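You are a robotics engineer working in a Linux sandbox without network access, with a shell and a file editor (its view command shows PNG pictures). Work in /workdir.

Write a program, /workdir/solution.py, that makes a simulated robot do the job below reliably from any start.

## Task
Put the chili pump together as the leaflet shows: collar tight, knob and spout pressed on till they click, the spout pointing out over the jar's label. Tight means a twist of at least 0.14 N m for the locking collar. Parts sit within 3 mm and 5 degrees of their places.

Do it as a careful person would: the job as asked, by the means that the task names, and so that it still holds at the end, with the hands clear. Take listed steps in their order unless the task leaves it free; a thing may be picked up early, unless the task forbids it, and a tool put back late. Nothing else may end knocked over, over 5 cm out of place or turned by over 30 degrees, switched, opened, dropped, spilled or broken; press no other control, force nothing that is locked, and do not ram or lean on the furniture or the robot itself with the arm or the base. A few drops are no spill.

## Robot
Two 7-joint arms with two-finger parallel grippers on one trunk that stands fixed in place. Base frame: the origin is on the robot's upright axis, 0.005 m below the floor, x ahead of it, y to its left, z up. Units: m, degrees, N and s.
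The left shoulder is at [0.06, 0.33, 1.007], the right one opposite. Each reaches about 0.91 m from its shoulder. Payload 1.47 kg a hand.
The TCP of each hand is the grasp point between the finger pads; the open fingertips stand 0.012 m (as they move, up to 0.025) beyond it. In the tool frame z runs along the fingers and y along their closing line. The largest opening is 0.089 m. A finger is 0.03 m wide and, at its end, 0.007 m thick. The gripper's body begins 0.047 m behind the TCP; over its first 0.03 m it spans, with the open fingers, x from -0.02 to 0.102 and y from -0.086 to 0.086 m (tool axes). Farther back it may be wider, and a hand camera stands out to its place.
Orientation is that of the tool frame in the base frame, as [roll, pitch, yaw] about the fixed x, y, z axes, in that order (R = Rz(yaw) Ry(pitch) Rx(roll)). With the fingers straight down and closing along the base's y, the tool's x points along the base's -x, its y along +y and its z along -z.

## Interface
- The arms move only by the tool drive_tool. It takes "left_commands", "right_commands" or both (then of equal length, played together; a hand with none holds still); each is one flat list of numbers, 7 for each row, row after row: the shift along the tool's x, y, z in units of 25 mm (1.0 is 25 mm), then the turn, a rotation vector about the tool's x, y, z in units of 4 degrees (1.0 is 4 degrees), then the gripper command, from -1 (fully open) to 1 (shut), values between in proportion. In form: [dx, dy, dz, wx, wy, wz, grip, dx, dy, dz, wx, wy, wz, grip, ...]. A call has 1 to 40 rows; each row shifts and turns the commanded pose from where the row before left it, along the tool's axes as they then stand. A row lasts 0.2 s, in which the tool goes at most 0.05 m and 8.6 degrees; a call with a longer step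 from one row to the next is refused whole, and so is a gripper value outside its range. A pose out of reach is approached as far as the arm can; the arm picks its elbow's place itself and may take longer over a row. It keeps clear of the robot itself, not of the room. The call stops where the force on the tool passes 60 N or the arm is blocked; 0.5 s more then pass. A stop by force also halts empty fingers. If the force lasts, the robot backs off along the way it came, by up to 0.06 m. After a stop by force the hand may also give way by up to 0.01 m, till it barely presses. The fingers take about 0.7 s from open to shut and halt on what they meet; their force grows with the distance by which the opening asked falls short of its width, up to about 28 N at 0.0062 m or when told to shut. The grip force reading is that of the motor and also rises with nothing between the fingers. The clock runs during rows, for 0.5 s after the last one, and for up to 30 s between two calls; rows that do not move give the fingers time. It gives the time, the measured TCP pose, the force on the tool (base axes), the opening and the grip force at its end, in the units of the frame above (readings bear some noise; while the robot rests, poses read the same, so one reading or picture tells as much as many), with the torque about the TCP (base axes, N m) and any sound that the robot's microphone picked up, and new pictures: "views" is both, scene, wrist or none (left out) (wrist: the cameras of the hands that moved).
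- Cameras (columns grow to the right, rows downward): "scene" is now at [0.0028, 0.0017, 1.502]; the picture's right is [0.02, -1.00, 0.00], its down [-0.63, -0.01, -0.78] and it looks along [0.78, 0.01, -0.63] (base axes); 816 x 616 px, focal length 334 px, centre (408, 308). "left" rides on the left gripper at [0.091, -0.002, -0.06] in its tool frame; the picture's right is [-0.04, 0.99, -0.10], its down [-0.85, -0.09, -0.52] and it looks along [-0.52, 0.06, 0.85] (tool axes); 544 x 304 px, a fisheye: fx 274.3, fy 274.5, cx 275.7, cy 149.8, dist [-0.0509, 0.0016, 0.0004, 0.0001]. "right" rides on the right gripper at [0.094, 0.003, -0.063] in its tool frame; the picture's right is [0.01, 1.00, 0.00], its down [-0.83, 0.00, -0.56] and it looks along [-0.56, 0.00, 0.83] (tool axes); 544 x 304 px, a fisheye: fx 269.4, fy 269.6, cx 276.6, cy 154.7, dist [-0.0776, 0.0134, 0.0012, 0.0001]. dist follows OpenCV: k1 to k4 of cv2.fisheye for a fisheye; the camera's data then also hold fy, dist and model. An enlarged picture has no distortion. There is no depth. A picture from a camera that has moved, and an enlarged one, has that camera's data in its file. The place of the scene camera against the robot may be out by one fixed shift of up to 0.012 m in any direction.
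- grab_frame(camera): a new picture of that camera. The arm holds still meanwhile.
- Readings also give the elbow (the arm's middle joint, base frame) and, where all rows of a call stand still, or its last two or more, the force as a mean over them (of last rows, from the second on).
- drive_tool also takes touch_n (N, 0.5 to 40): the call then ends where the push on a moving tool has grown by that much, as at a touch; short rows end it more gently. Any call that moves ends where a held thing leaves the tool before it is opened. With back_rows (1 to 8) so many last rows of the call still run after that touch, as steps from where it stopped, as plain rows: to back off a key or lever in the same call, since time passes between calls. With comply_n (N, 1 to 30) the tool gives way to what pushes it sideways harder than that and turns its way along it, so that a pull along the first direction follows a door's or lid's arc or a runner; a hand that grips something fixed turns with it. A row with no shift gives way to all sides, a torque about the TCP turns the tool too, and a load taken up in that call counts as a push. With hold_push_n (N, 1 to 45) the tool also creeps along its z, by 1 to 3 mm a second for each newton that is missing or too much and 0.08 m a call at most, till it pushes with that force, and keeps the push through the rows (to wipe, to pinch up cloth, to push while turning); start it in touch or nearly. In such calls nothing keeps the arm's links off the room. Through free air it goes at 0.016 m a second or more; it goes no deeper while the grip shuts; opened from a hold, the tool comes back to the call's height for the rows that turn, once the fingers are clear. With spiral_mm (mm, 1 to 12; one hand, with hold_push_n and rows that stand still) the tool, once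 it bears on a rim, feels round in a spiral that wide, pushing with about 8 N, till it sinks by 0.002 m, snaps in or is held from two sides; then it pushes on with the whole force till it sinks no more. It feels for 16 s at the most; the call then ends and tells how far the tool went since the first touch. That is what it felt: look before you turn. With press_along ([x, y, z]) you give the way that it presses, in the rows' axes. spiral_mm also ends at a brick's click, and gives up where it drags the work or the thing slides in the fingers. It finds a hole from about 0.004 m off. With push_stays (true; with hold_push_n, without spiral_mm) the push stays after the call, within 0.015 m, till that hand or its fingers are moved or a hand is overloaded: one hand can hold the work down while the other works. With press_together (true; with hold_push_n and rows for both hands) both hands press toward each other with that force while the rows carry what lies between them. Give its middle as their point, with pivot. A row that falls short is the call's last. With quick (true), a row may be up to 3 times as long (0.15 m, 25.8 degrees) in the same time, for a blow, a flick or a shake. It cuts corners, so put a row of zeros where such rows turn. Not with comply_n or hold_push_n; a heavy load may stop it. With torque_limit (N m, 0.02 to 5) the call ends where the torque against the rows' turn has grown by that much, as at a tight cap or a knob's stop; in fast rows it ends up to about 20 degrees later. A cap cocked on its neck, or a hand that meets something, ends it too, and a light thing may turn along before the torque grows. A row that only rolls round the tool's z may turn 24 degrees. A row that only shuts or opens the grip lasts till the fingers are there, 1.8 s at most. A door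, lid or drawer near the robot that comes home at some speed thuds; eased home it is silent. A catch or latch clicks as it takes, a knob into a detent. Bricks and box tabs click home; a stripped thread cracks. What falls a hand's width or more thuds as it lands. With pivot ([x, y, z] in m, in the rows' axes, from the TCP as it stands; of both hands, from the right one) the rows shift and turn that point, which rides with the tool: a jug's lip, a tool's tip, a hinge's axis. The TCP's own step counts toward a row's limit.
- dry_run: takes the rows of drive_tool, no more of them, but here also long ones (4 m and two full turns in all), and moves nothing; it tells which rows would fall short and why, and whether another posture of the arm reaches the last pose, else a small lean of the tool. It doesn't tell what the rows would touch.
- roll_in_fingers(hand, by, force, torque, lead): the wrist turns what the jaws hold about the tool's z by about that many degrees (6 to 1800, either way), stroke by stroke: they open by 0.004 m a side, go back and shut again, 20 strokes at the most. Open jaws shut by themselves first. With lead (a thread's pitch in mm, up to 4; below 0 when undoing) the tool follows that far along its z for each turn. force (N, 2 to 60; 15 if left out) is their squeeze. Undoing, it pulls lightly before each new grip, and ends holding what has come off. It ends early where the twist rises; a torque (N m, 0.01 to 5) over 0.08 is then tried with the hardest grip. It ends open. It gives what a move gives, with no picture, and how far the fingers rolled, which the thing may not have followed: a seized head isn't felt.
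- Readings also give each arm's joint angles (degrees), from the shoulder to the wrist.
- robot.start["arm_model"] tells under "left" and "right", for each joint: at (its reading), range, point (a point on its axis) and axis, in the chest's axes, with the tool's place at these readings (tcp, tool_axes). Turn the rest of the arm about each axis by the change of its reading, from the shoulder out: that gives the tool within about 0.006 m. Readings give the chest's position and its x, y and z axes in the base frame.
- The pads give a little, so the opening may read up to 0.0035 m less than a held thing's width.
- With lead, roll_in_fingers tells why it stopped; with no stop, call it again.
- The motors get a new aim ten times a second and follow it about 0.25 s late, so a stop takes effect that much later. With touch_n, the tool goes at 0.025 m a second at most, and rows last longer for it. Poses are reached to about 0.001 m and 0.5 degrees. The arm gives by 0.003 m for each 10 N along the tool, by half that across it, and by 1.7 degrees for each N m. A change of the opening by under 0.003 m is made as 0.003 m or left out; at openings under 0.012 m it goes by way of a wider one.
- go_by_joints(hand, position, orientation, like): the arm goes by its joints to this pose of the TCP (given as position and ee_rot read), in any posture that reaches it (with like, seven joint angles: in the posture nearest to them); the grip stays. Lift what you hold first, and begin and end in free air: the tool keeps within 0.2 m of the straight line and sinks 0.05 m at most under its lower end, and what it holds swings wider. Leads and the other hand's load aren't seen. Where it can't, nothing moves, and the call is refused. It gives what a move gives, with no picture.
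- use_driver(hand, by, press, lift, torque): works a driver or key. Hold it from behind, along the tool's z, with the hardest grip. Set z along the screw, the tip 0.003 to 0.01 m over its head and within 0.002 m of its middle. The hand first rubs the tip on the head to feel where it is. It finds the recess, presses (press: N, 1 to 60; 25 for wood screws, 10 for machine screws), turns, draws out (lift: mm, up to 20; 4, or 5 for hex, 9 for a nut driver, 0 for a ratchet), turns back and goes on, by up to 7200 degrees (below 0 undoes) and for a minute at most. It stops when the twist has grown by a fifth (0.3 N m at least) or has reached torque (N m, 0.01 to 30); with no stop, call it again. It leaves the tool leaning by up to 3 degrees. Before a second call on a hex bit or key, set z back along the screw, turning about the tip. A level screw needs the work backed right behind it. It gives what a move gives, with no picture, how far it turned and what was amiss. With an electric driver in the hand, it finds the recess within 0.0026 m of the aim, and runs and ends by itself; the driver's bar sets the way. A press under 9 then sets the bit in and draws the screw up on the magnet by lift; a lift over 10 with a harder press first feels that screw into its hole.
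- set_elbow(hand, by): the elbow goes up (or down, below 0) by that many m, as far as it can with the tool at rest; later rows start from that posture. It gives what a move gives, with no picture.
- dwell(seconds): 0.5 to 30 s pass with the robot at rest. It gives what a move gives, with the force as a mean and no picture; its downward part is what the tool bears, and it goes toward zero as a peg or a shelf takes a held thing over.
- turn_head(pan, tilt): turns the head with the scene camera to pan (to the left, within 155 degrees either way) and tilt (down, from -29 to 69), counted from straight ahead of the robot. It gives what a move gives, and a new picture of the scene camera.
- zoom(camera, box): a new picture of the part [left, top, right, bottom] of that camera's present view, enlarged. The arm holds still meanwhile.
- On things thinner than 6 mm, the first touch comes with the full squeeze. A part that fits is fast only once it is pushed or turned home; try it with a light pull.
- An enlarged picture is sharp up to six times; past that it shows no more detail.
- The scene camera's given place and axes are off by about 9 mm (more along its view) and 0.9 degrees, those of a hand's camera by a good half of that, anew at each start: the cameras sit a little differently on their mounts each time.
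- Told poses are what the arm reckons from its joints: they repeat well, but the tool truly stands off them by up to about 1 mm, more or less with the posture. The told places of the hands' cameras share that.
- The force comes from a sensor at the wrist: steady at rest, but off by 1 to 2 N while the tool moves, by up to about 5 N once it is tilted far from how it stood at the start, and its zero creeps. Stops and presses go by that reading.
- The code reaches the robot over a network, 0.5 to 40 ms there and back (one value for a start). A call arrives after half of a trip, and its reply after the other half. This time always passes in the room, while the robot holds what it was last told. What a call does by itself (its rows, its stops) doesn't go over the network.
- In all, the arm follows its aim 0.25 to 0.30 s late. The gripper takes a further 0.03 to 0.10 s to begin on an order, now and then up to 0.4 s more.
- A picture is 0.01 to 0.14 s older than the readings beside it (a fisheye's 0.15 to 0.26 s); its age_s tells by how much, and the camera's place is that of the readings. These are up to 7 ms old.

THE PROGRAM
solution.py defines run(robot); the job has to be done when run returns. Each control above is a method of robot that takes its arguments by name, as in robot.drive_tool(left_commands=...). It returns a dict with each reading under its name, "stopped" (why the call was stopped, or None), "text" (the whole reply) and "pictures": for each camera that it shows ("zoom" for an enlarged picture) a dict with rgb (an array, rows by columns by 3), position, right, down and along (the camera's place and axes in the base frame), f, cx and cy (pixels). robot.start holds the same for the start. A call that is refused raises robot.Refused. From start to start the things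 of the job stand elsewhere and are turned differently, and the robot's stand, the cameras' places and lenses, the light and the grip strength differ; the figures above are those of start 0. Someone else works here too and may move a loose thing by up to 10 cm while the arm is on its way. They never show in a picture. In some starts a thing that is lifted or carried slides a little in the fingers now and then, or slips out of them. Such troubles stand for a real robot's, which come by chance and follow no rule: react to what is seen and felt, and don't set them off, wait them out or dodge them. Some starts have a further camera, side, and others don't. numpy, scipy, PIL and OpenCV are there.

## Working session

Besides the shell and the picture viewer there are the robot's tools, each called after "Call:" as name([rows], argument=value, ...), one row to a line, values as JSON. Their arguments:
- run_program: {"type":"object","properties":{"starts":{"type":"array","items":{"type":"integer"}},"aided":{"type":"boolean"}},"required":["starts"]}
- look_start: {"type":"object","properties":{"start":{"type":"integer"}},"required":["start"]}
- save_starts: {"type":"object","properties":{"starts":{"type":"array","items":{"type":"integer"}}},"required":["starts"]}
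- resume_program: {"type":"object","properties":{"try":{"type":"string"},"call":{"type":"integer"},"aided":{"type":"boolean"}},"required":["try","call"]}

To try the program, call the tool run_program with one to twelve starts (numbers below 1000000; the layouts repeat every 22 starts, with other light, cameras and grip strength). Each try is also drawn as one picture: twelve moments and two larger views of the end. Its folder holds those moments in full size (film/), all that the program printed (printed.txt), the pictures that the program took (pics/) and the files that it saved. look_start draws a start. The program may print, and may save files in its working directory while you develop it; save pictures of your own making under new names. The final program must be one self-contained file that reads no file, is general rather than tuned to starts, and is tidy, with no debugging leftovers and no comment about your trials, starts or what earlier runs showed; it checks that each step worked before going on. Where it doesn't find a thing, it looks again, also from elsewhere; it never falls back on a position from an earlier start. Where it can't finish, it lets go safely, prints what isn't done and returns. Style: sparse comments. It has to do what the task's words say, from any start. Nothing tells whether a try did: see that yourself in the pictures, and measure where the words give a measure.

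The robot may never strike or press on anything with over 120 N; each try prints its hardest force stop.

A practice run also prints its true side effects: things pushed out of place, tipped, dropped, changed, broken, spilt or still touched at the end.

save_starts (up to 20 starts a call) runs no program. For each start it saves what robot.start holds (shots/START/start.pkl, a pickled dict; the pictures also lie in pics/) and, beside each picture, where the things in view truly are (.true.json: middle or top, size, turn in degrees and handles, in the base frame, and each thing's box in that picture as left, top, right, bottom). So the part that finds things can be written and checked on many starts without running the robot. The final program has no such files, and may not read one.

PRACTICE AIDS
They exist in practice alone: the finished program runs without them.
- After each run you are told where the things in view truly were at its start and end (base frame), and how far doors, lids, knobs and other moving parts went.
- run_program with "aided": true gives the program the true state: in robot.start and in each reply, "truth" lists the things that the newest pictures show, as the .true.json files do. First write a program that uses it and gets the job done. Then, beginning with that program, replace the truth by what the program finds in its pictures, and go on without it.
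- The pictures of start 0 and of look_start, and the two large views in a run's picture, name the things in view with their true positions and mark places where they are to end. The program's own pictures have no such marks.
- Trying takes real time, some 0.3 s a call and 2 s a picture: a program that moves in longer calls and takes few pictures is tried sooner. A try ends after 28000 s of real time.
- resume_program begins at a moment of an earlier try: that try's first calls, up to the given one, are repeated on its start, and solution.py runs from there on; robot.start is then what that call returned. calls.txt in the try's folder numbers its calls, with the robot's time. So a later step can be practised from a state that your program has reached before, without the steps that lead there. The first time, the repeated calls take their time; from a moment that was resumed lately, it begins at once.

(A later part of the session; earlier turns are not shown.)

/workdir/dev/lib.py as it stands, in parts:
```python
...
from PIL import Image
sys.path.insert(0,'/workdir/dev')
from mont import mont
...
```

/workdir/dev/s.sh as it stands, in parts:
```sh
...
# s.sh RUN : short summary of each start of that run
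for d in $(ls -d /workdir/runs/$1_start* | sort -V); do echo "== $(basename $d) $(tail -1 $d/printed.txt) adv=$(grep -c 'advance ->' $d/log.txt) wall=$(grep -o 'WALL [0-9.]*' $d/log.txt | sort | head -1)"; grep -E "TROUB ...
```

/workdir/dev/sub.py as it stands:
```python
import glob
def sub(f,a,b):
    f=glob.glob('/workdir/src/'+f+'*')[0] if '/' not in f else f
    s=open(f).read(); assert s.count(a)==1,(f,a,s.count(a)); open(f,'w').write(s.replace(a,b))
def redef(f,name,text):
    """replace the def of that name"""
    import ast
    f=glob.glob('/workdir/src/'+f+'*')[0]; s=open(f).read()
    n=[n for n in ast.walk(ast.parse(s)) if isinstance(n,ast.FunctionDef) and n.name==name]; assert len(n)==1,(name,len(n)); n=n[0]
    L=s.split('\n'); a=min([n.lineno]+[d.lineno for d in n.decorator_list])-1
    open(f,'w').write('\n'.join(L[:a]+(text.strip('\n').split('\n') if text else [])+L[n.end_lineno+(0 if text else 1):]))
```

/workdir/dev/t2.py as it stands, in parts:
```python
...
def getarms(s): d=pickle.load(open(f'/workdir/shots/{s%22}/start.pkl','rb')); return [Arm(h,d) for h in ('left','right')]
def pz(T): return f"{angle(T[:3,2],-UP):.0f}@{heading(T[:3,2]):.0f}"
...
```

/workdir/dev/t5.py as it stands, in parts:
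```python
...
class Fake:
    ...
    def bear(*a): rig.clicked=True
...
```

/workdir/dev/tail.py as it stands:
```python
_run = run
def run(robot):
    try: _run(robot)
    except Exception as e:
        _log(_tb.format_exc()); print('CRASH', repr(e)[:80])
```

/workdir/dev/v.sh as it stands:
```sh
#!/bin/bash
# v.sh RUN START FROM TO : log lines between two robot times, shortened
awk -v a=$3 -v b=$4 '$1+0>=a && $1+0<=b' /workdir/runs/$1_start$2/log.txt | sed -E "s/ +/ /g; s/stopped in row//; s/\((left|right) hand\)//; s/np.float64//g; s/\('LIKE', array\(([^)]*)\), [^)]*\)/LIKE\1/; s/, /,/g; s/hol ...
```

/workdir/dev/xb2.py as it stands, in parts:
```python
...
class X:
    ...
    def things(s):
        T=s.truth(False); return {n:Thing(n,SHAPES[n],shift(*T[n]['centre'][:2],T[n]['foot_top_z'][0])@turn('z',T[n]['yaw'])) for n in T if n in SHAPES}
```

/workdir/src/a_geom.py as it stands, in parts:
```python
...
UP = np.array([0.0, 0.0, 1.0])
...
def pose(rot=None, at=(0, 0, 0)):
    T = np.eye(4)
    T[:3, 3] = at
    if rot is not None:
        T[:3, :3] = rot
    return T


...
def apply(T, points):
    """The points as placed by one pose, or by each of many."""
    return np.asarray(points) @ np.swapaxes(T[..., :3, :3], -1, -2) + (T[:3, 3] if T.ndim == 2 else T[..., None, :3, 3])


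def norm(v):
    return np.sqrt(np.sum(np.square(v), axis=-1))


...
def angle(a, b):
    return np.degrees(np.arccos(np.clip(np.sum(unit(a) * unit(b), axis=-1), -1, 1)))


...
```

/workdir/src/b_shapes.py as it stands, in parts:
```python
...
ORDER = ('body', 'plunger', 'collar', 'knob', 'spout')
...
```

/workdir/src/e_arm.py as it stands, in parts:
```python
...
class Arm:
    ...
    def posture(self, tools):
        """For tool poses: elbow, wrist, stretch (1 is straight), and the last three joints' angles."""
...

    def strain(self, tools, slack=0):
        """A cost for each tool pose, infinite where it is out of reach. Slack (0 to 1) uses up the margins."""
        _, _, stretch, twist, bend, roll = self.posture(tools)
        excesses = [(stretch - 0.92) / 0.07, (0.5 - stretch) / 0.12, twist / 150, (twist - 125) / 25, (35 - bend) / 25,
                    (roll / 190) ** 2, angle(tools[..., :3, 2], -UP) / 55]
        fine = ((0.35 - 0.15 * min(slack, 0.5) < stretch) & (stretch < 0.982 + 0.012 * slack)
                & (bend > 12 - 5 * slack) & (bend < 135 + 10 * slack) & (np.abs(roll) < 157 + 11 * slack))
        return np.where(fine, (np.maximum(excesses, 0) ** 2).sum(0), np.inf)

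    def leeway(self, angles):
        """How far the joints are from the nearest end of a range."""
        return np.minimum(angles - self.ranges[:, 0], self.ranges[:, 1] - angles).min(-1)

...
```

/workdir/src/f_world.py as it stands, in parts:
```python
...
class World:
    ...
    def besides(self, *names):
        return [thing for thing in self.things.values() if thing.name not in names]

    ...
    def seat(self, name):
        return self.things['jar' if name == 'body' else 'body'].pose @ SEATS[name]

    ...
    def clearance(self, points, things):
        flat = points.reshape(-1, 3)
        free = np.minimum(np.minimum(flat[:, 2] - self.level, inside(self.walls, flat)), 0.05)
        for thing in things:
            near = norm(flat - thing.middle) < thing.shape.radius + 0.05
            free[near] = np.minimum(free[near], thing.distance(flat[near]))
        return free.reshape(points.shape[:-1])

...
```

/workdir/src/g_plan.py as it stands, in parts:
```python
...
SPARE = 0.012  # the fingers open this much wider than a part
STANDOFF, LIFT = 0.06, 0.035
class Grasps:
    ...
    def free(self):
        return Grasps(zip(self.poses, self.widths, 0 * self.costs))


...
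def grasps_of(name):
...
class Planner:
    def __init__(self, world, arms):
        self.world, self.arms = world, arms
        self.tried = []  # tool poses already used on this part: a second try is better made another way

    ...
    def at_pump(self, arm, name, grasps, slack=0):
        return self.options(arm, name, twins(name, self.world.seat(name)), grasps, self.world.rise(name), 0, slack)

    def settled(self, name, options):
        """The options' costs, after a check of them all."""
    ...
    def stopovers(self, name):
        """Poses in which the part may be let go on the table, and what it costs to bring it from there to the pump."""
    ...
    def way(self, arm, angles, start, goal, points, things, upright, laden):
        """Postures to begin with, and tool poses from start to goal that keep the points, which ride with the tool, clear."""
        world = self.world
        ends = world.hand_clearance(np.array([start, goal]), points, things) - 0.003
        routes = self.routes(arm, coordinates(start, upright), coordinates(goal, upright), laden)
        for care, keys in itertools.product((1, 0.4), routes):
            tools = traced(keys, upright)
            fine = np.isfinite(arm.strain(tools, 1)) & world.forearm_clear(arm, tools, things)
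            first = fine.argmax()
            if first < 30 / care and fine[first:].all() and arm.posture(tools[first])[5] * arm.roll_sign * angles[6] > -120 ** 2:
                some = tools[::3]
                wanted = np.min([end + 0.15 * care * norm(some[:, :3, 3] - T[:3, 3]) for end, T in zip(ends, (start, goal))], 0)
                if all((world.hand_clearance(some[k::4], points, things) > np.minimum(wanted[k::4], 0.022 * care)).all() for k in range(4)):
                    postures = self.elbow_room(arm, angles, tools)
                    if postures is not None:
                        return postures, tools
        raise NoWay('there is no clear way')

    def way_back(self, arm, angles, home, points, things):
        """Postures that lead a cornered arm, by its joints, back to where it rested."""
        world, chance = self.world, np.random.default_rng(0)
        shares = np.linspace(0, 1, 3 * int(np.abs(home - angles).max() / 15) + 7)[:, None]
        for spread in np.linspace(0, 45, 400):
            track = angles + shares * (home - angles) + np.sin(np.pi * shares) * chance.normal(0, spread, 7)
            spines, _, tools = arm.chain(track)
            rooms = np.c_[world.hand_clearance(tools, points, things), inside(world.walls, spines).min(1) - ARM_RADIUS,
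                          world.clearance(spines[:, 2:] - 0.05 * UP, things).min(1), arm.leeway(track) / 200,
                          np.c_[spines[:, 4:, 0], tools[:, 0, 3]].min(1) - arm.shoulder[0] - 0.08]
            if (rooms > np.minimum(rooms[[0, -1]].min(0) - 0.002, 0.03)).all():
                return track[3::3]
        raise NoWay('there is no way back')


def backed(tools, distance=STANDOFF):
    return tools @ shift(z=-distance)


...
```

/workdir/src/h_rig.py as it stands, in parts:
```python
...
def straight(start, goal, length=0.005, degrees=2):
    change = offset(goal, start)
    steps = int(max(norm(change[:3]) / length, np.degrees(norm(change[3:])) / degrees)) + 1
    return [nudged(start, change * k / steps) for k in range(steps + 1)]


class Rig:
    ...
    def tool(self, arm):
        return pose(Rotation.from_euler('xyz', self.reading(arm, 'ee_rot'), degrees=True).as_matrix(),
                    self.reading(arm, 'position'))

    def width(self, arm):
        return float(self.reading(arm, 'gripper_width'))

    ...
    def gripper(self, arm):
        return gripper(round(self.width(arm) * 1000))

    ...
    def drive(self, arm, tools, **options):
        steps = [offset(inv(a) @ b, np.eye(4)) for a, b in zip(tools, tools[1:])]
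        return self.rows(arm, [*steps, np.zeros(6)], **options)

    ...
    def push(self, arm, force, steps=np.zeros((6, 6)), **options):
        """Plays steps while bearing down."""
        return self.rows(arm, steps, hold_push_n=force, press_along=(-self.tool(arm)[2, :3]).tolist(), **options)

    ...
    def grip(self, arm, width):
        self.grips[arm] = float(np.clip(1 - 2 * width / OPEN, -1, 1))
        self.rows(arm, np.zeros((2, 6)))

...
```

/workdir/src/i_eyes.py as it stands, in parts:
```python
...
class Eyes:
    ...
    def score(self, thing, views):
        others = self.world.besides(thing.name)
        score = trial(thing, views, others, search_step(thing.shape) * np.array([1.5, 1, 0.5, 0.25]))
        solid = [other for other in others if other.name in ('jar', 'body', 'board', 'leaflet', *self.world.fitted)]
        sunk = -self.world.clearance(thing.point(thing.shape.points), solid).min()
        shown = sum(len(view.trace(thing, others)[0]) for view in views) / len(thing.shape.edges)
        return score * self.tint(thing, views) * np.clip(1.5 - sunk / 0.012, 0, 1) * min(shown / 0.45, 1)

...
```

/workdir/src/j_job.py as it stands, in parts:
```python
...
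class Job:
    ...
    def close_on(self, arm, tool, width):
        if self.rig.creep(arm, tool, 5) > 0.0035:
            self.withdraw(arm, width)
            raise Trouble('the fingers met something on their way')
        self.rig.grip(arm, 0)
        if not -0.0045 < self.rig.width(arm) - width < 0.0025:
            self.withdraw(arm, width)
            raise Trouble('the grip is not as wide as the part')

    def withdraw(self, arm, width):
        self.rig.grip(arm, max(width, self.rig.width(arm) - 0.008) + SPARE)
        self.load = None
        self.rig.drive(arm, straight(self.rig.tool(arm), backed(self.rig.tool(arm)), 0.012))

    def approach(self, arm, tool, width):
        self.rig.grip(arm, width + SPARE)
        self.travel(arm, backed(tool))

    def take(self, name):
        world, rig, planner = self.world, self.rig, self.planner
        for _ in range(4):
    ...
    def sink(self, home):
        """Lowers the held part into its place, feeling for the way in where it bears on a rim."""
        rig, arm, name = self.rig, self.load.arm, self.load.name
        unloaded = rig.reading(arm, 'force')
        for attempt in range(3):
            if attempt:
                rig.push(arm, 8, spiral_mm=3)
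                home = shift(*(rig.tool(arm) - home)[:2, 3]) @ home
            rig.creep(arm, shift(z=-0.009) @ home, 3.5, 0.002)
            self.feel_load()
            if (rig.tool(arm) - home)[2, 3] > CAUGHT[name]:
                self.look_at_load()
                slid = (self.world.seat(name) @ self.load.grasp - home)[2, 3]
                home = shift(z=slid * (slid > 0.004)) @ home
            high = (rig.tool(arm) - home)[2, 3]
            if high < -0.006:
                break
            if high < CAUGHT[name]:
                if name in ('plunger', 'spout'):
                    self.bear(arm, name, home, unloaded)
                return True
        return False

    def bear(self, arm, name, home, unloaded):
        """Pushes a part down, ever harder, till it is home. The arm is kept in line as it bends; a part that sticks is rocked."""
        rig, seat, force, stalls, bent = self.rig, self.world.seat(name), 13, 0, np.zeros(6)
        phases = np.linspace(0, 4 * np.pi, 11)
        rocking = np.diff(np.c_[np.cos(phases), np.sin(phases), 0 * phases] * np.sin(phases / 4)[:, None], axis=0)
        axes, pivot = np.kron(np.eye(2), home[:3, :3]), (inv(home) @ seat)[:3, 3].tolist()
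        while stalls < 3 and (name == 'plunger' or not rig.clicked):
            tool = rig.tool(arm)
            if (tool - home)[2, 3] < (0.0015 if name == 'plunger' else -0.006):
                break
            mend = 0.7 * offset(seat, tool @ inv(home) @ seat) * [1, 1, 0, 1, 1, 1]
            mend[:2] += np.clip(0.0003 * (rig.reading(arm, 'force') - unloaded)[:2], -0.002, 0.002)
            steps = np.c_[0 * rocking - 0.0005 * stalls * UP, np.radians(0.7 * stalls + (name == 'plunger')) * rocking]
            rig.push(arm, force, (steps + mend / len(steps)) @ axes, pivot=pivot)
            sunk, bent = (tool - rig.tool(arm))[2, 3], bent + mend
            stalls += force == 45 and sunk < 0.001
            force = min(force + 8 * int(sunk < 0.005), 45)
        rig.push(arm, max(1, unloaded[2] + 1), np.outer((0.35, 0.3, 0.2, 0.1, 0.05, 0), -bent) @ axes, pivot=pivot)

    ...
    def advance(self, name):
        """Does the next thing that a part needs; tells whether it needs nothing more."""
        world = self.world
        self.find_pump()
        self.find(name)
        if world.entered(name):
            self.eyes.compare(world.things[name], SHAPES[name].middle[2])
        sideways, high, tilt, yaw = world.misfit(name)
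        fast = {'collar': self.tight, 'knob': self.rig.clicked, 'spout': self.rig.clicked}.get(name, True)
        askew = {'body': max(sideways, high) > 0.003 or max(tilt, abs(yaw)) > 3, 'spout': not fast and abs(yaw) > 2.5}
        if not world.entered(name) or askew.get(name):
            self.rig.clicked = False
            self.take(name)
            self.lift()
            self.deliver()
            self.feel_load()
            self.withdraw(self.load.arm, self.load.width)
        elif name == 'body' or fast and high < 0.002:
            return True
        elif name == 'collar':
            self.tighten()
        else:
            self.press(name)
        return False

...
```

```bash
cd /workdir; f() { echo "--- $1"; dev/v.sh 037 $1 $2 $3 175 | grep -v -E "LIKE|best_guess|place w|pick w|let_go|advance|travel|check -> (body|jar)" | tail -$4; }; f 20 205 219.1 10; f 24 450 462.8 10;  f 24 490 502.8 9; grep -h "WALL" runs/037_start{20,24}/log.txt | sed -E "s/ +/ /g; s/\('LIKE.*\]\) \[/LIKE [/" | cut -c1-150 | head
```

```text
--- 20
 208.3 check -> board 0.66 [ 0.6865 -0.1952 0.7405] lean 0.0@132 x@-102.4 err [-1.5 -0.2 -1.5] true yaw -102.0 tilt 0 d028 0.1s
 208.3 check -> collar 0.93 [ 0.6148 -0.2014 0.7501] lean 0.0@179 x@-0.0 err [-0.2 -0.4 -1.4] true yaw -39.0 tilt 0 d029 0.2s
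 210.0 . r 3 [0.6098,-0.2096,0.8134] [-179.9,-9.8,60.0] F [0.2,0.3,-0.2] Mz 0.0 w 0.0556
 212.2 . r 13 {touch_n: 5} [0.6119,-0.206,0.7938] [-180.0,-9.8,60.0] F [0.2,0.3,-0.4] Mz 0.01 w 0.0556  9 : TOUCH
 213.4 . r 7 {touch_n: 5} [0.6125,-0.206,0.7922] [-179.9,-9.8,60.0] F [0.4,0.3,0.3] Mz 0.01 w 0.0556  3 : TOUCH
 215.1 . r 6 {touch_n: 5} [0.6125,-0.2046,0.7845] [179.9,-9.9,60.1] F [0.4,0.5,0.4] Mz 0.02 w 0.0556  5 : TOUCH
 216.1 . r 3 {touch_n: 5} [0.6124,-0.2049,0.7845] [179.9,-10.1,60.0] F [0.0,0.6,1.0] Mz 0.02 w 0.0556  2 : TOUCH
 217.0 . r 2 [0.6123,-0.2049,0.7844] [179.9,-10.1,60.0] F [0.3,0.2,0.2] Mz 0.0 w 0.0596
 219.0 . r 7 [0.6072,-0.2141,0.8436] [179.8,-10.1,60.0] F [0.3,0.4,0.0] Mz 0.0 w 0.0596
 219.0 check -> collar 0.00 [ 0.6206 -0.2029 0.7457] lean 15.6@-135 x@-1.1 err [-39.3 42.3 -6.1] true yaw -38.0 tilt 0 d031 0.2s
--- 24
 453.6 check -> board 0.69 [ 0.6732 -0.0687 0.7453] lean 0.0@-7 x@-91.9 err [-0.8 -0.7 -0.7] true yaw -92.0 tilt 0 d056 0.2s
 453.6 check -> spout 0.86 [ 0.6733 -0.1558 0.7711] lean 106.5@-86 x@-92.4 err [ 0.1 0.7 -0.7] true yaw -92.0 tilt 107 d057 0.1s
 455.4 . r 4 [0.689,-0.1885,0.8212] [166.0,26.3,-88.5] F [-0.6,-0.8,0.1] Mz -0.07 w 0.0341
 458.5 . r 13 {touch_n: 5} [0.6822,-0.1763,0.7955] [165.9,26.3,-88.5] F [-0.7,-1.3,1.2] Mz -0.08 w 0.0341  13 : TOUCH
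 459.8 . r 4 {touch_n: 5} [0.6823,-0.1763,0.7955] [165.9,26.3,-88.5] F [-0.9,-1.3,1.0] Mz -0.08 w 0.0341  4 : TOUCH
 460.9 . r 2 [0.6823,-0.1763,0.7954] [165.9,26.3,-88.5] F [-0.6,-0.9,0.0] Mz -0.08 w 0.0379
 462.7 . r 6 [0.6968,-0.2021,0.8473] [165.9,26.3,-88.5] F [-0.6,-1.3,-0.4] Mz -0.09 w 0.0379
 462.7 check -> spout 0.86 [ 0.6734 -0.1562 0.7709] lean 106.5@-86 x@-92.2 err [ 0.3 0.3 -1. ] true yaw -92.0 tilt 107 d059 0.2s
 462.7 pick -> (right,(18.67),[ 0.6799 -0.1701 0.791 ] lean 158.9@134 x@93.9,[ 0.6501 -0.3946 0.7832] lean 162.6@135 x@75.0) 10.6s
 462.7 pick -> (right,(18.67),[ 0.6799 -0.1701 0.791 ] lean 158.9@134 x@93.9,[ 0.6501 -0.3946 0.7832] lean 162.6@135 x@75.0) 19.2s
--- 24
 493.8 check -> spout 0.84 [ 0.6732 -0.1554 0.7713] lean 106.5@-86 x@-91.4 err [ 0.1 1.2 -0.7] true yaw -92.0 tilt 107 d061 0.2s
 495.6 . r 4 [0.6889,-0.1774,0.8234] [-166.3,-16.9,93.9] F [-0.3,-1.1,0.1] Mz -0.06 w 0.0341
 498.6 . r 13 {touch_n: 5} [0.6821,-0.1718,0.7978] [-166.7,-16.3,94.1] F [-0.8,-1.3,1.7] Mz -0.07 w 0.0341  12 : TOUCH
 499.8 . r 4 {touch_n: 5} [0.682,-0.1718,0.7978] [-166.7,-16.3,94.1] F [-0.8,-1.2,1.3] Mz -0.04 w 0.0341  3 : TOUCH
 500.7 . r 2 [0.682,-0.1719,0.7978] [-166.7,-16.3,93.6] F [-0.2,-1.0,0.5] Mz -0.05 w 0.0379
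 502.7 . r 7 [0.6966,-0.1873,0.8542] [-166.7,-16.3,93.6] F [-0.4,-1.3,0.6] Mz -0.07 w 0.0379
 502.7 check -> spout 0.84 [ 0.6733 -0.1553 0.7713] lean 106.5@-86 x@-92.0 err [ 0.1 1.3 -0.6] true yaw -92.0 tilt 107 d063 0.2s
 502.7 pick -> (right,(18.98),[ 0.7171 -0.2061 0.7791] lean 171.9@74 x@10.4,[ 0.673 -0.4417 0.7757] lean 178.9@-11 x@-7.8) 10.7s
 502.7 pick -> (right,(18.98),[ 0.7171 -0.2061 0.7791] lean 171.9@74 x@10.4,[ 0.673 -0.4417 0.7757] lean 178.9@-11 x@-7.8) 19.0s
 23.2 . r 0 LIKE [0.4302, -0.3092, 1.0406] [-179.8, 0.2, -179.9] F [0.4, 0.1, -0.1] Mz 0.0 w 0.0888 WALL 0.022
 24.2 . r 0 LIKE [0.4299, -0.3094, 1.0396] [-179.8, 0.1, -179.9] F [0.4, 0.2, 0.1] Mz 0.0 w 0.0888 WALL 0.068
 22.9 . r 0 LIKE [0.376, -0.5762, 1.0947] [-180.0, -0.1, 180.0] F [-0.1, -0.2, 0.4] Mz 0.01 w 0.0888 WALL -0.046
```

```bash
cd /workdir; grep -h -E "hold_push.*stopped" runs/037_start*/log.txt | grep -v torque_limit | sed -E "s/ +/ /g; s/.* w [0-9.]+//" | cut -c1-250 | sort | uniq -c; echo; cat runs/037_start*/log.txt | grep -E "^ *[0-9.]+ +\. " | sed -E "s/.* w [0-9.]+//; s/[0-9.-]+/N/g; s/(left|right)/H/g; s/WALL N//" | cut -c1-220 | sort | uniq -c | sort -rn | head -30; dev/v.sh 037 7 644 710 175 | grep -E "check|advance ->"
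```

```text
      3  stopped in row 10 (right hand): the arm was blocked (hand on something outside)
      1  the left tool went since the first touch: [-0.0011, 0.0005, -0.0069] stopped in row 6 (left hand): it sank and bears again, or is held from two sides
      1  the right tool went since the first touch: [-0.0008, -0.0004, -0.0121] heard: snap stopped in row 6 (right hand): it sank and bears again, or is held from two sides
      1  the right tool went since the first touch: [-0.0012, 0.0002, -0.0415] stopped in row 6 (right hand): it sank and bears again, or is held from two sides

   2365 
    198  stopped in row N (H hand): TOUCH
     17  heard: snap
     11  stopped in row N (H hand): the torque grew by the amount asked
     10  
      6  stopped in row N (H hand): the held thing H the tool
      3  stopped in row N (H hand): the arm was blocked (hand on something outside)
      3  H hand out of reach, approached as far as the arm can: row N (row N: the arm would meet the robot's body; short by N m and N degrees)
      2  the H tool went since the first touch: [N, N, N] stopped in row N (H hand): it sank and bears again, or is held from two sides
      2  heard: thud stopped in row N (H hand): the held thing H the tool
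      2  heard: snap stopped in row N (H hand): TOUCH
      1  the H tool went since the first touch: [N, N, N] heard: snap stopped in row N (H hand): it sank and bears again, or is held from two sides
      1  the H tool went since the first touch: [N, N, N]
      1  heard: thud, thud
 650.1 advance -> (spout,False,array([ 0.0194,0.0034,9.8865,-0.0704])) 2.4s
 650.1 check -> body 0.38 [0.6335 0.1228 0.7601] lean 0.0@-160 x@-139.7 err [-12.5 -8.2 1.1] true yaw -141.0 tilt 0 d072 0.2s
 663.5 check -> body 0.80 [0.646 0.1315 0.7577] lean 0.0@22 x@-140.8 err [-0. 0.5 -1.3] true yaw -141.0 tilt 0 d073 0.2s
 663.5 check -> spout 0.81 [0.6237 0.158 0.877 ] lean 4.9@124 x@-138.8 err [-0.4 -0.5 -2.1] true yaw -139.0 tilt 5 d074 0.2s
 694.6 advance -> (spout,False,array([0.0005,0.0018,4.6096,2.1053])) 1.6s
 694.6 check -> body 0.83 [0.644 0.1318 0.7583] lean 0.0@-11 x@-141.0 err [-1. -0.2 -0.7] true yaw -141.0 tilt 0 d075 0.2s
 694.6 check -> spout 0.78 [0.6216 0.1597 0.8754] lean 0.0@34 x@-139.8 err [-0.7 0.6 -2.1] true yaw -140.0 tilt 0 d076 0.2s
 694.6 advance -> (spout,True,array([0.0004,0.0001,0.2588,1.1458])) 1.0s
 707.6 check -> body 0.88 [0.6452 0.1321 0.7579] lean 0.0@7 x@-140.9 err [ 0.2 0.1 -1.1] true yaw -141.0 tilt 0 d077 0.2s
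```

```bash
cd /workdir; cat > /tmp/e.py <<'E'
import sys; sys.path.insert(0,'/workdir/dev')
from sub import *
sub('i_','min(shown / 0.45, 1)','min(shown / 0.9, 1)')
sub('j_','self.bear(arm, name, home, unloaded)\n                return True','self.bear(arm, name, home, unloaded, 29)  # the pads slide at about this force\n                return True')
sub('j_','def bear(self, arm, name, home, unloaded):','def bear(self, arm, name, home, unloaded, most=45):')
sub('j_','''            rig.push(arm, force, (steps + mend / len(steps)) @ axes, pivot=pivot)
''','''            if rig.push(arm, force, (steps + mend / len(steps)) @ axes, pivot=pivot):
                return
''')
sub('j_','stalls += force == 45','stalls += force == most')
sub('j_','int(sunk < 0.005), 45)','int(sunk < 0.005), most)')
sub('j_',"abs(yaw) > 2.5}","abs(yaw) > 3}")
redef('j_','withdraw','''
    def withdraw(self, arm, width):
        """Opens the hand and draws it back till nothing is left between the fingers."""
        rig, world = self.rig, self.world
        rig.grip(arm, max(width, rig.width(arm) - 0.008) + SPARE)
        self.load, tool = None, rig.tool(arm)
        for distance in STANDOFF + np.array([0, 0.015, 0.03]):
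            if world.clearance(apply(backed(tool, distance), gripper(0).points), world.besides()).min() > 0.012:
                break
        rig.drive(arm, straight(tool, backed(tool, distance), 0.012))
''')
# room between the hand and the arm's own foot
sub('e_','''        _, _, stretch, twist, bend, roll = self.posture(tools)
        excesses = [(stretch - 0.92) / 0.07, (0.5 - stretch) / 0.12,''','''        _, _, stretch, twist, bend, roll = self.posture(tools)
        room = self.room(tools)
        excesses = [(stretch - 0.92) / 0.07, (0.12 - room) / 0.05,''')
sub('e_','''(0.35 - 0.15 * min(slack, 0.5) < stretch) & (stretch''','''(room > 0.025 * (1 - slack)) & (stretch''')
sub('e_','''    def strain(self, tools, slack=0):''','''    def room(self, tools):
        """How far the back of the hand keeps from the arm's own foot."""
        hub = tools[..., :3, 3] - self.length * tools[..., :3, 2] - self.shoulder
        return norm(np.maximum(hub, [-np.inf, -np.inf, 0])) - 0.185

    def strain(self, tools, slack=0):''')
sub('g_','''        world, chance = self.world, np.random.default_rng(0)
''','''        world = self.world
''')
sub('g_','* chance.normal','* self.chance.normal')
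sub('g_','''        self.world, self.arms = world, arms
''','''        self.world, self.arms, self.chance = world, arms, np.random.default_rng(0)
''')
sub('g_','arm.leeway(track) / 200,\n','arm.leeway(track) / 200, arm.room(tools),\n')
E
python /tmp/e.py; cd dev; cat > y3.py <<'E'
from t2 import *
a=getarms(8)[0]; print(a.length,a.upper,a.fore)
for p,r in (([0.4391,0.4252,1.0025],[179.2,70.0,-165.2]),([0.4651,0.4312,0.9687],[179.2,70.0,-165.2]),([0.4972,0.4365,0.9009],[179.5,60.8,-163.6]),([0.4985,0.4409,1.016],[179.1,69.9,-165.4])):
    T=pose(Rotation.from_euler('xyz',r,True).as_matrix(),p); print(a.room(T), T[:3,3]-a.length*T[:3,2]-a.shoulder,a.room(backed(T)))
E
python y3.py; P=spout python t5.py 8;  P=spout python t2.py 8; ls ../runs/037_start19/w*pick* | head -4; grep "check -> body" ../runs/037_start19/log.txt | sed -n '8,30p' | cut -c1-160
```

```text
0.2468354040193125 0.29762555333841884 0.3511209193426105
-0.0069955579069776175 [0.1557 0.0325 0.0798] -0.04126426670195191
0.006399438659252077 [0.1817 0.0385 0.046 ] -0.03934518098170814
0.050602003064243783 [0.2311 0.0435 0.0142] 0.0032954078192260206
0.054694155454525495 [0.2152 0.0486 0.0937] 0.015215322986919744
 8 |sp l39@-89 LAG7 >60@17 15s
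 8 |sp l 39@-89>60@17 (11.9) 13s
../runs/037_start19/w012_pick.pkl
../runs/037_start19/w019_pick.pkl
../runs/037_start19/w032_pick.pkl
../runs/037_start19/w034_pick.pkl
 252.2   check -> body 0.48 [0.7819 0.2691 0.8647] lean 122.9@5 x@-88.0 err [166.7 145.1 -58.2] true yaw 6.0 tilt 66 d029 0.2s
 252.2   check -> body 0.46 [0.7825 0.2694 0.864 ] lean 122.7@5 x@-88.1 err [167.4 145.2 -58.8] true yaw 6.0 tilt 66 d030 0.1s
 252.2   check -> body 0.30 [0.8502 0.151  0.764 ] lean 62.9@-165 x@-170.3 err [ 97.4   2.9 -78. ] true yaw 6.0 tilt 66 d031 0.2s
 467.9   check -> body 0.58 [0.7733 0.284  0.8627] lean 120.9@-3 x@-93.2 err [159.7 150.6 -57.9] true yaw 6.0 tilt 66 d032 0.2s
 467.9   check -> body 0.59 [0.7732 0.2841 0.8629] lean 121.0@-3 x@-93.2 err [159.6 150.7 -57.8] true yaw 6.0 tilt 66 d034 0.1s
 467.9   check -> body 0.58 [0.7732 0.2841 0.8629] lean 121.0@-3 x@-93.2 err [159.6 150.8 -57.8] true yaw 6.0 tilt 66 d036 0.1s
 467.9   check -> body 0.58 [0.7733 0.2841 0.8628] lean 120.9@-3 x@-93.2 err [159.7 150.7 -57.8] true yaw 6.0 tilt 66 d038 0.2s
 467.9   check -> body 0.58 [0.7732 0.2841 0.863 ] lean 121.0@-3 x@-93.2 err [159.6 150.7 -57.7] true yaw 6.0 tilt 66 d040 0.1s
 467.9   check -> body 0.58 [0.7733 0.284  0.8628] lean 120.9@-3 x@-93.1 err [159.7 150.8 -57.9] true yaw 6.0 tilt 66 d042 0.2s
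 467.9   check -> body 0.58 [0.7734 0.284  0.8626] lean 120.9@-3 x@-93.2 err [159.8 150.7 -58. ] true yaw 6.0 tilt 66 d044 0.1s
 467.9   check -> body 0.59 [0.7732 0.284  0.863 ] lean 121.0@-3 x@-93.2 err [159.6 150.7 -57.7] true yaw 6.0 tilt 66 d046 0.2s
 467.9   check -> body 0.58 [0.7732 0.2841 0.8629] lean 120.9@-3 x@-93.2 err [159.6 150.8 -57.8] true yaw 6.0 tilt 66 d048 0.1s
 467.9   check -> body 0.59 [0.7732 0.2841 0.8629] lean 120.9@-3 x@-93.2 err [159.6 150.7 -57.7] true yaw 6.0 tilt 66 d050 0.2s
 467.9   check -> body 0.58 [0.7732 0.2841 0.8629] lean 121.0@-3 x@-93.2 err [159.6 150.8 -57.8] true yaw 6.0 tilt 66 d052 0.2s
 467.9   check -> body 0.58 [0.7732 0.284  0.8628] lean 120.9@-3 x@-93.2 err [159.6 150.7 -57.8] true yaw 6.0 tilt 66 d054 0.2s
```

```bash
cd /workdir/dev; cat rec.py; cat > y3.py <<'E'
from t2 import *
arms=getarms(8); a=arms[0]; print(a.ranges.T); W=world(8); P=Planner(W,arms)
for n in ORDER[:-1]: W.things[n].pose=W.seat(n); W.fitted.append(n)
g=grasps_of('spout')
for a in arms:
  o=P.at_pump(a,'spout',g.free()); c=P.settled('spout',o)[0]; T=o.tools[0]; seen={}
  for i in np.argsort(c)[:np.isfinite(c).sum()]:
    k=pz(T[i])
    if k not in seen and angle(T[i,:3,2],-UP)>35: seen[k]=1; print(a.name,k,c[i].round(1),np.round(a.posture(T[i])[2:],2),a.room(T[i]).round(3))
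s,c=P.stopovers('spout'); print(c.min())
E
python y3.py
```

```text
def survey(self):
    rig = self.rig; pics = []
    call0 = rig.call
    def rc(control, **k):
        r = call0(control, **k); p = dict(r['pictures']['zoom' if control == 'zoom' else k['camera']]); p['rgb'] = cv2.imencode('.jpg', p['rgb'], [1, 97])[1]; pics.append((k['camera'], p)); return r
    rig.call = rc
    b = self.world.things['board']
    rig.overview(); rig.shoot(b.at * [1, .5, 1] + (.12, 0, .05), .45); rig.shoot(b.at, .25)
    T = dict(_D['truth'])
    rig.shoot(np.array(T['jar']['centre']), .14); rig.shoot(np.array(T['body']['centre']), .14)
    for n in ('plunger', 'collar', 'knob', 'spout'):
        if n in _D['truth']: rig.shoot(np.array(_D['truth'][n]['centre']), .07)
    st = {k: v for k, v in rig.state.items() if k != 'pictures'}
    _p.dump(dict(pics=pics, state=st, corrections=rig.corrections, mounts=rig.mounts, lenses=rig.lenses, board=b.pose, truth=_D['truth']), open('rec.pkl', 'wb'))
    for a in rig.arms: _log(a.name, a.posture(rig.tool(a))[0], rig.reading(a, 'elbow'), np.round(a.posture(rig.tool(a))[2:], 2), rig.reading(a, 'joint angles'))
    return True
Eyes.match_cameras = survey
def run(robot):
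    Job(robot).prepare()
[[-175. -116. -175.   -3. -175.  -95. -175.]
 [ 175.  118.  175.  181.  175.  178.  175.]]
left 40@-74 0.6 [  0.68  41.65  69.44 -52.89] 0.319
left 40@-133 0.9 [  0.9   15.46 103.66 -22.03] 0.453
left 50@-13 1.4 [  0.47  99.87  24.86 -52.1 ] 0.125
left 40@-14 1.4 [  0.47  73.68  19.26 -75.41] 0.149
left 60@-13 1.9 [  0.45 116.16  35.81 -36.49] 0.107
left 70@-13 2.6 [  0.42 123.64  49.69 -26.44] 0.094
left 60@32 2.8 [  0.44 132.1   27.05  28.66] 0.08
left 60@2 3.7 [  0.46 145.82  23.88 -20.07] 0.075
left 60@17 7.5 [  0.46 171.1   19.82   3.98] 0.062Traceback (most recent call last):
  File "/workdir/dev/y3.py", line 10, in <module>
    s,c=P.stopovers('spout'); print(c.min())
                                    ~~~~~^^
    return umr_minimum(a, axis, None, out, keepdims, initial, where)
ValueError: zero-size array to reduction operation minimum which has no identity
```

```bash
cd /workdir; wc -l src/*; cat dev/mk.sh; cat dev/s.sh; cat dev/v.sh; ls; ls dev
```

```text
   266 src/a_geom.py
   112 src/b_shapes.py
   134 src/c_fit.py
    98 src/d_search.py
   128 src/e_arm.py
   131 src/f_world.py
   328 src/g_plan.py
   149 src/h_rig.py
   229 src/i_eyes.py
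   524 src/j_job.py
  2099 total
#!/bin/bash
cd /workdir; if [ "$1" = final ]; then cat src/*.py > solution.py; else cat src/*.py dev/debug.py $@ dev/tail.py > solution.py; fi; python -m py_compile solution.py; wc -l solution.py
#!/bin/bash
# s.sh RUN : short summary of each start of that run
for d in $(ls -d /workdir/runs/$1_start* | sort -V); do echo "== $(basename $d) $(tail -1 $d/printed.txt) adv=$(grep -c 'advance ->' $d/log.txt) wall=$(grep -o 'WALL [0-9.]*' $d/log.txt | sort | head -1)"; grep -E "TROUBLE|leant|thud|crack|NOWAY|Error|by force" $d/log.txt | sed -E 's/\. ([lr]) .* w [0-9.]+/\1/; s/  +/ /g' | cut -c1-150 | awk '{k=$0; sub(/^ *[0-9.]+/,"",k); if(c[k]++<2) print}' | head -${2:-8}; done
#!/bin/bash
# v.sh RUN START FROM TO : log lines between two robot times, shortened
awk -v a=$3 -v b=$4 '$1+0>=a && $1+0<=b' /workdir/runs/$1_start$2/log.txt | sed -E "s/ +/ /g; s/stopped in row//; s/\((left|right) hand\)//; s/np.float64//g; s/\('LIKE', array\(([^)]*)\), [^)]*\)/LIKE\1/; s/, /,/g; s/hold_push_n/hp/; s/'//g" | cut -c1-${5:-170}
__pycache__
dev
pics
rec
runs
shots
solution.py
src
start0
view
debug.py
e1.py
e2.py
e3.py
e4.py
e5.py
e6.py
e7.py
fing.pkl
fing.py
fing2.py
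geo.py
l.sh
lib.py
mk.sh
mont.py
mounts.pkl
p.sh
rec.py
replay.py
s.sh
sub.py
t1.py
t2.py
t3.py
t4.py
t5.py
tab.py
tail.py
v.sh
why.py
x1.py
x2.py
x3.py
x4.py
x5.py
x6.py
x7.py
x8.py
x9.py
xb2.py
xbase.py
y1.py
y2.py
y3.py
```

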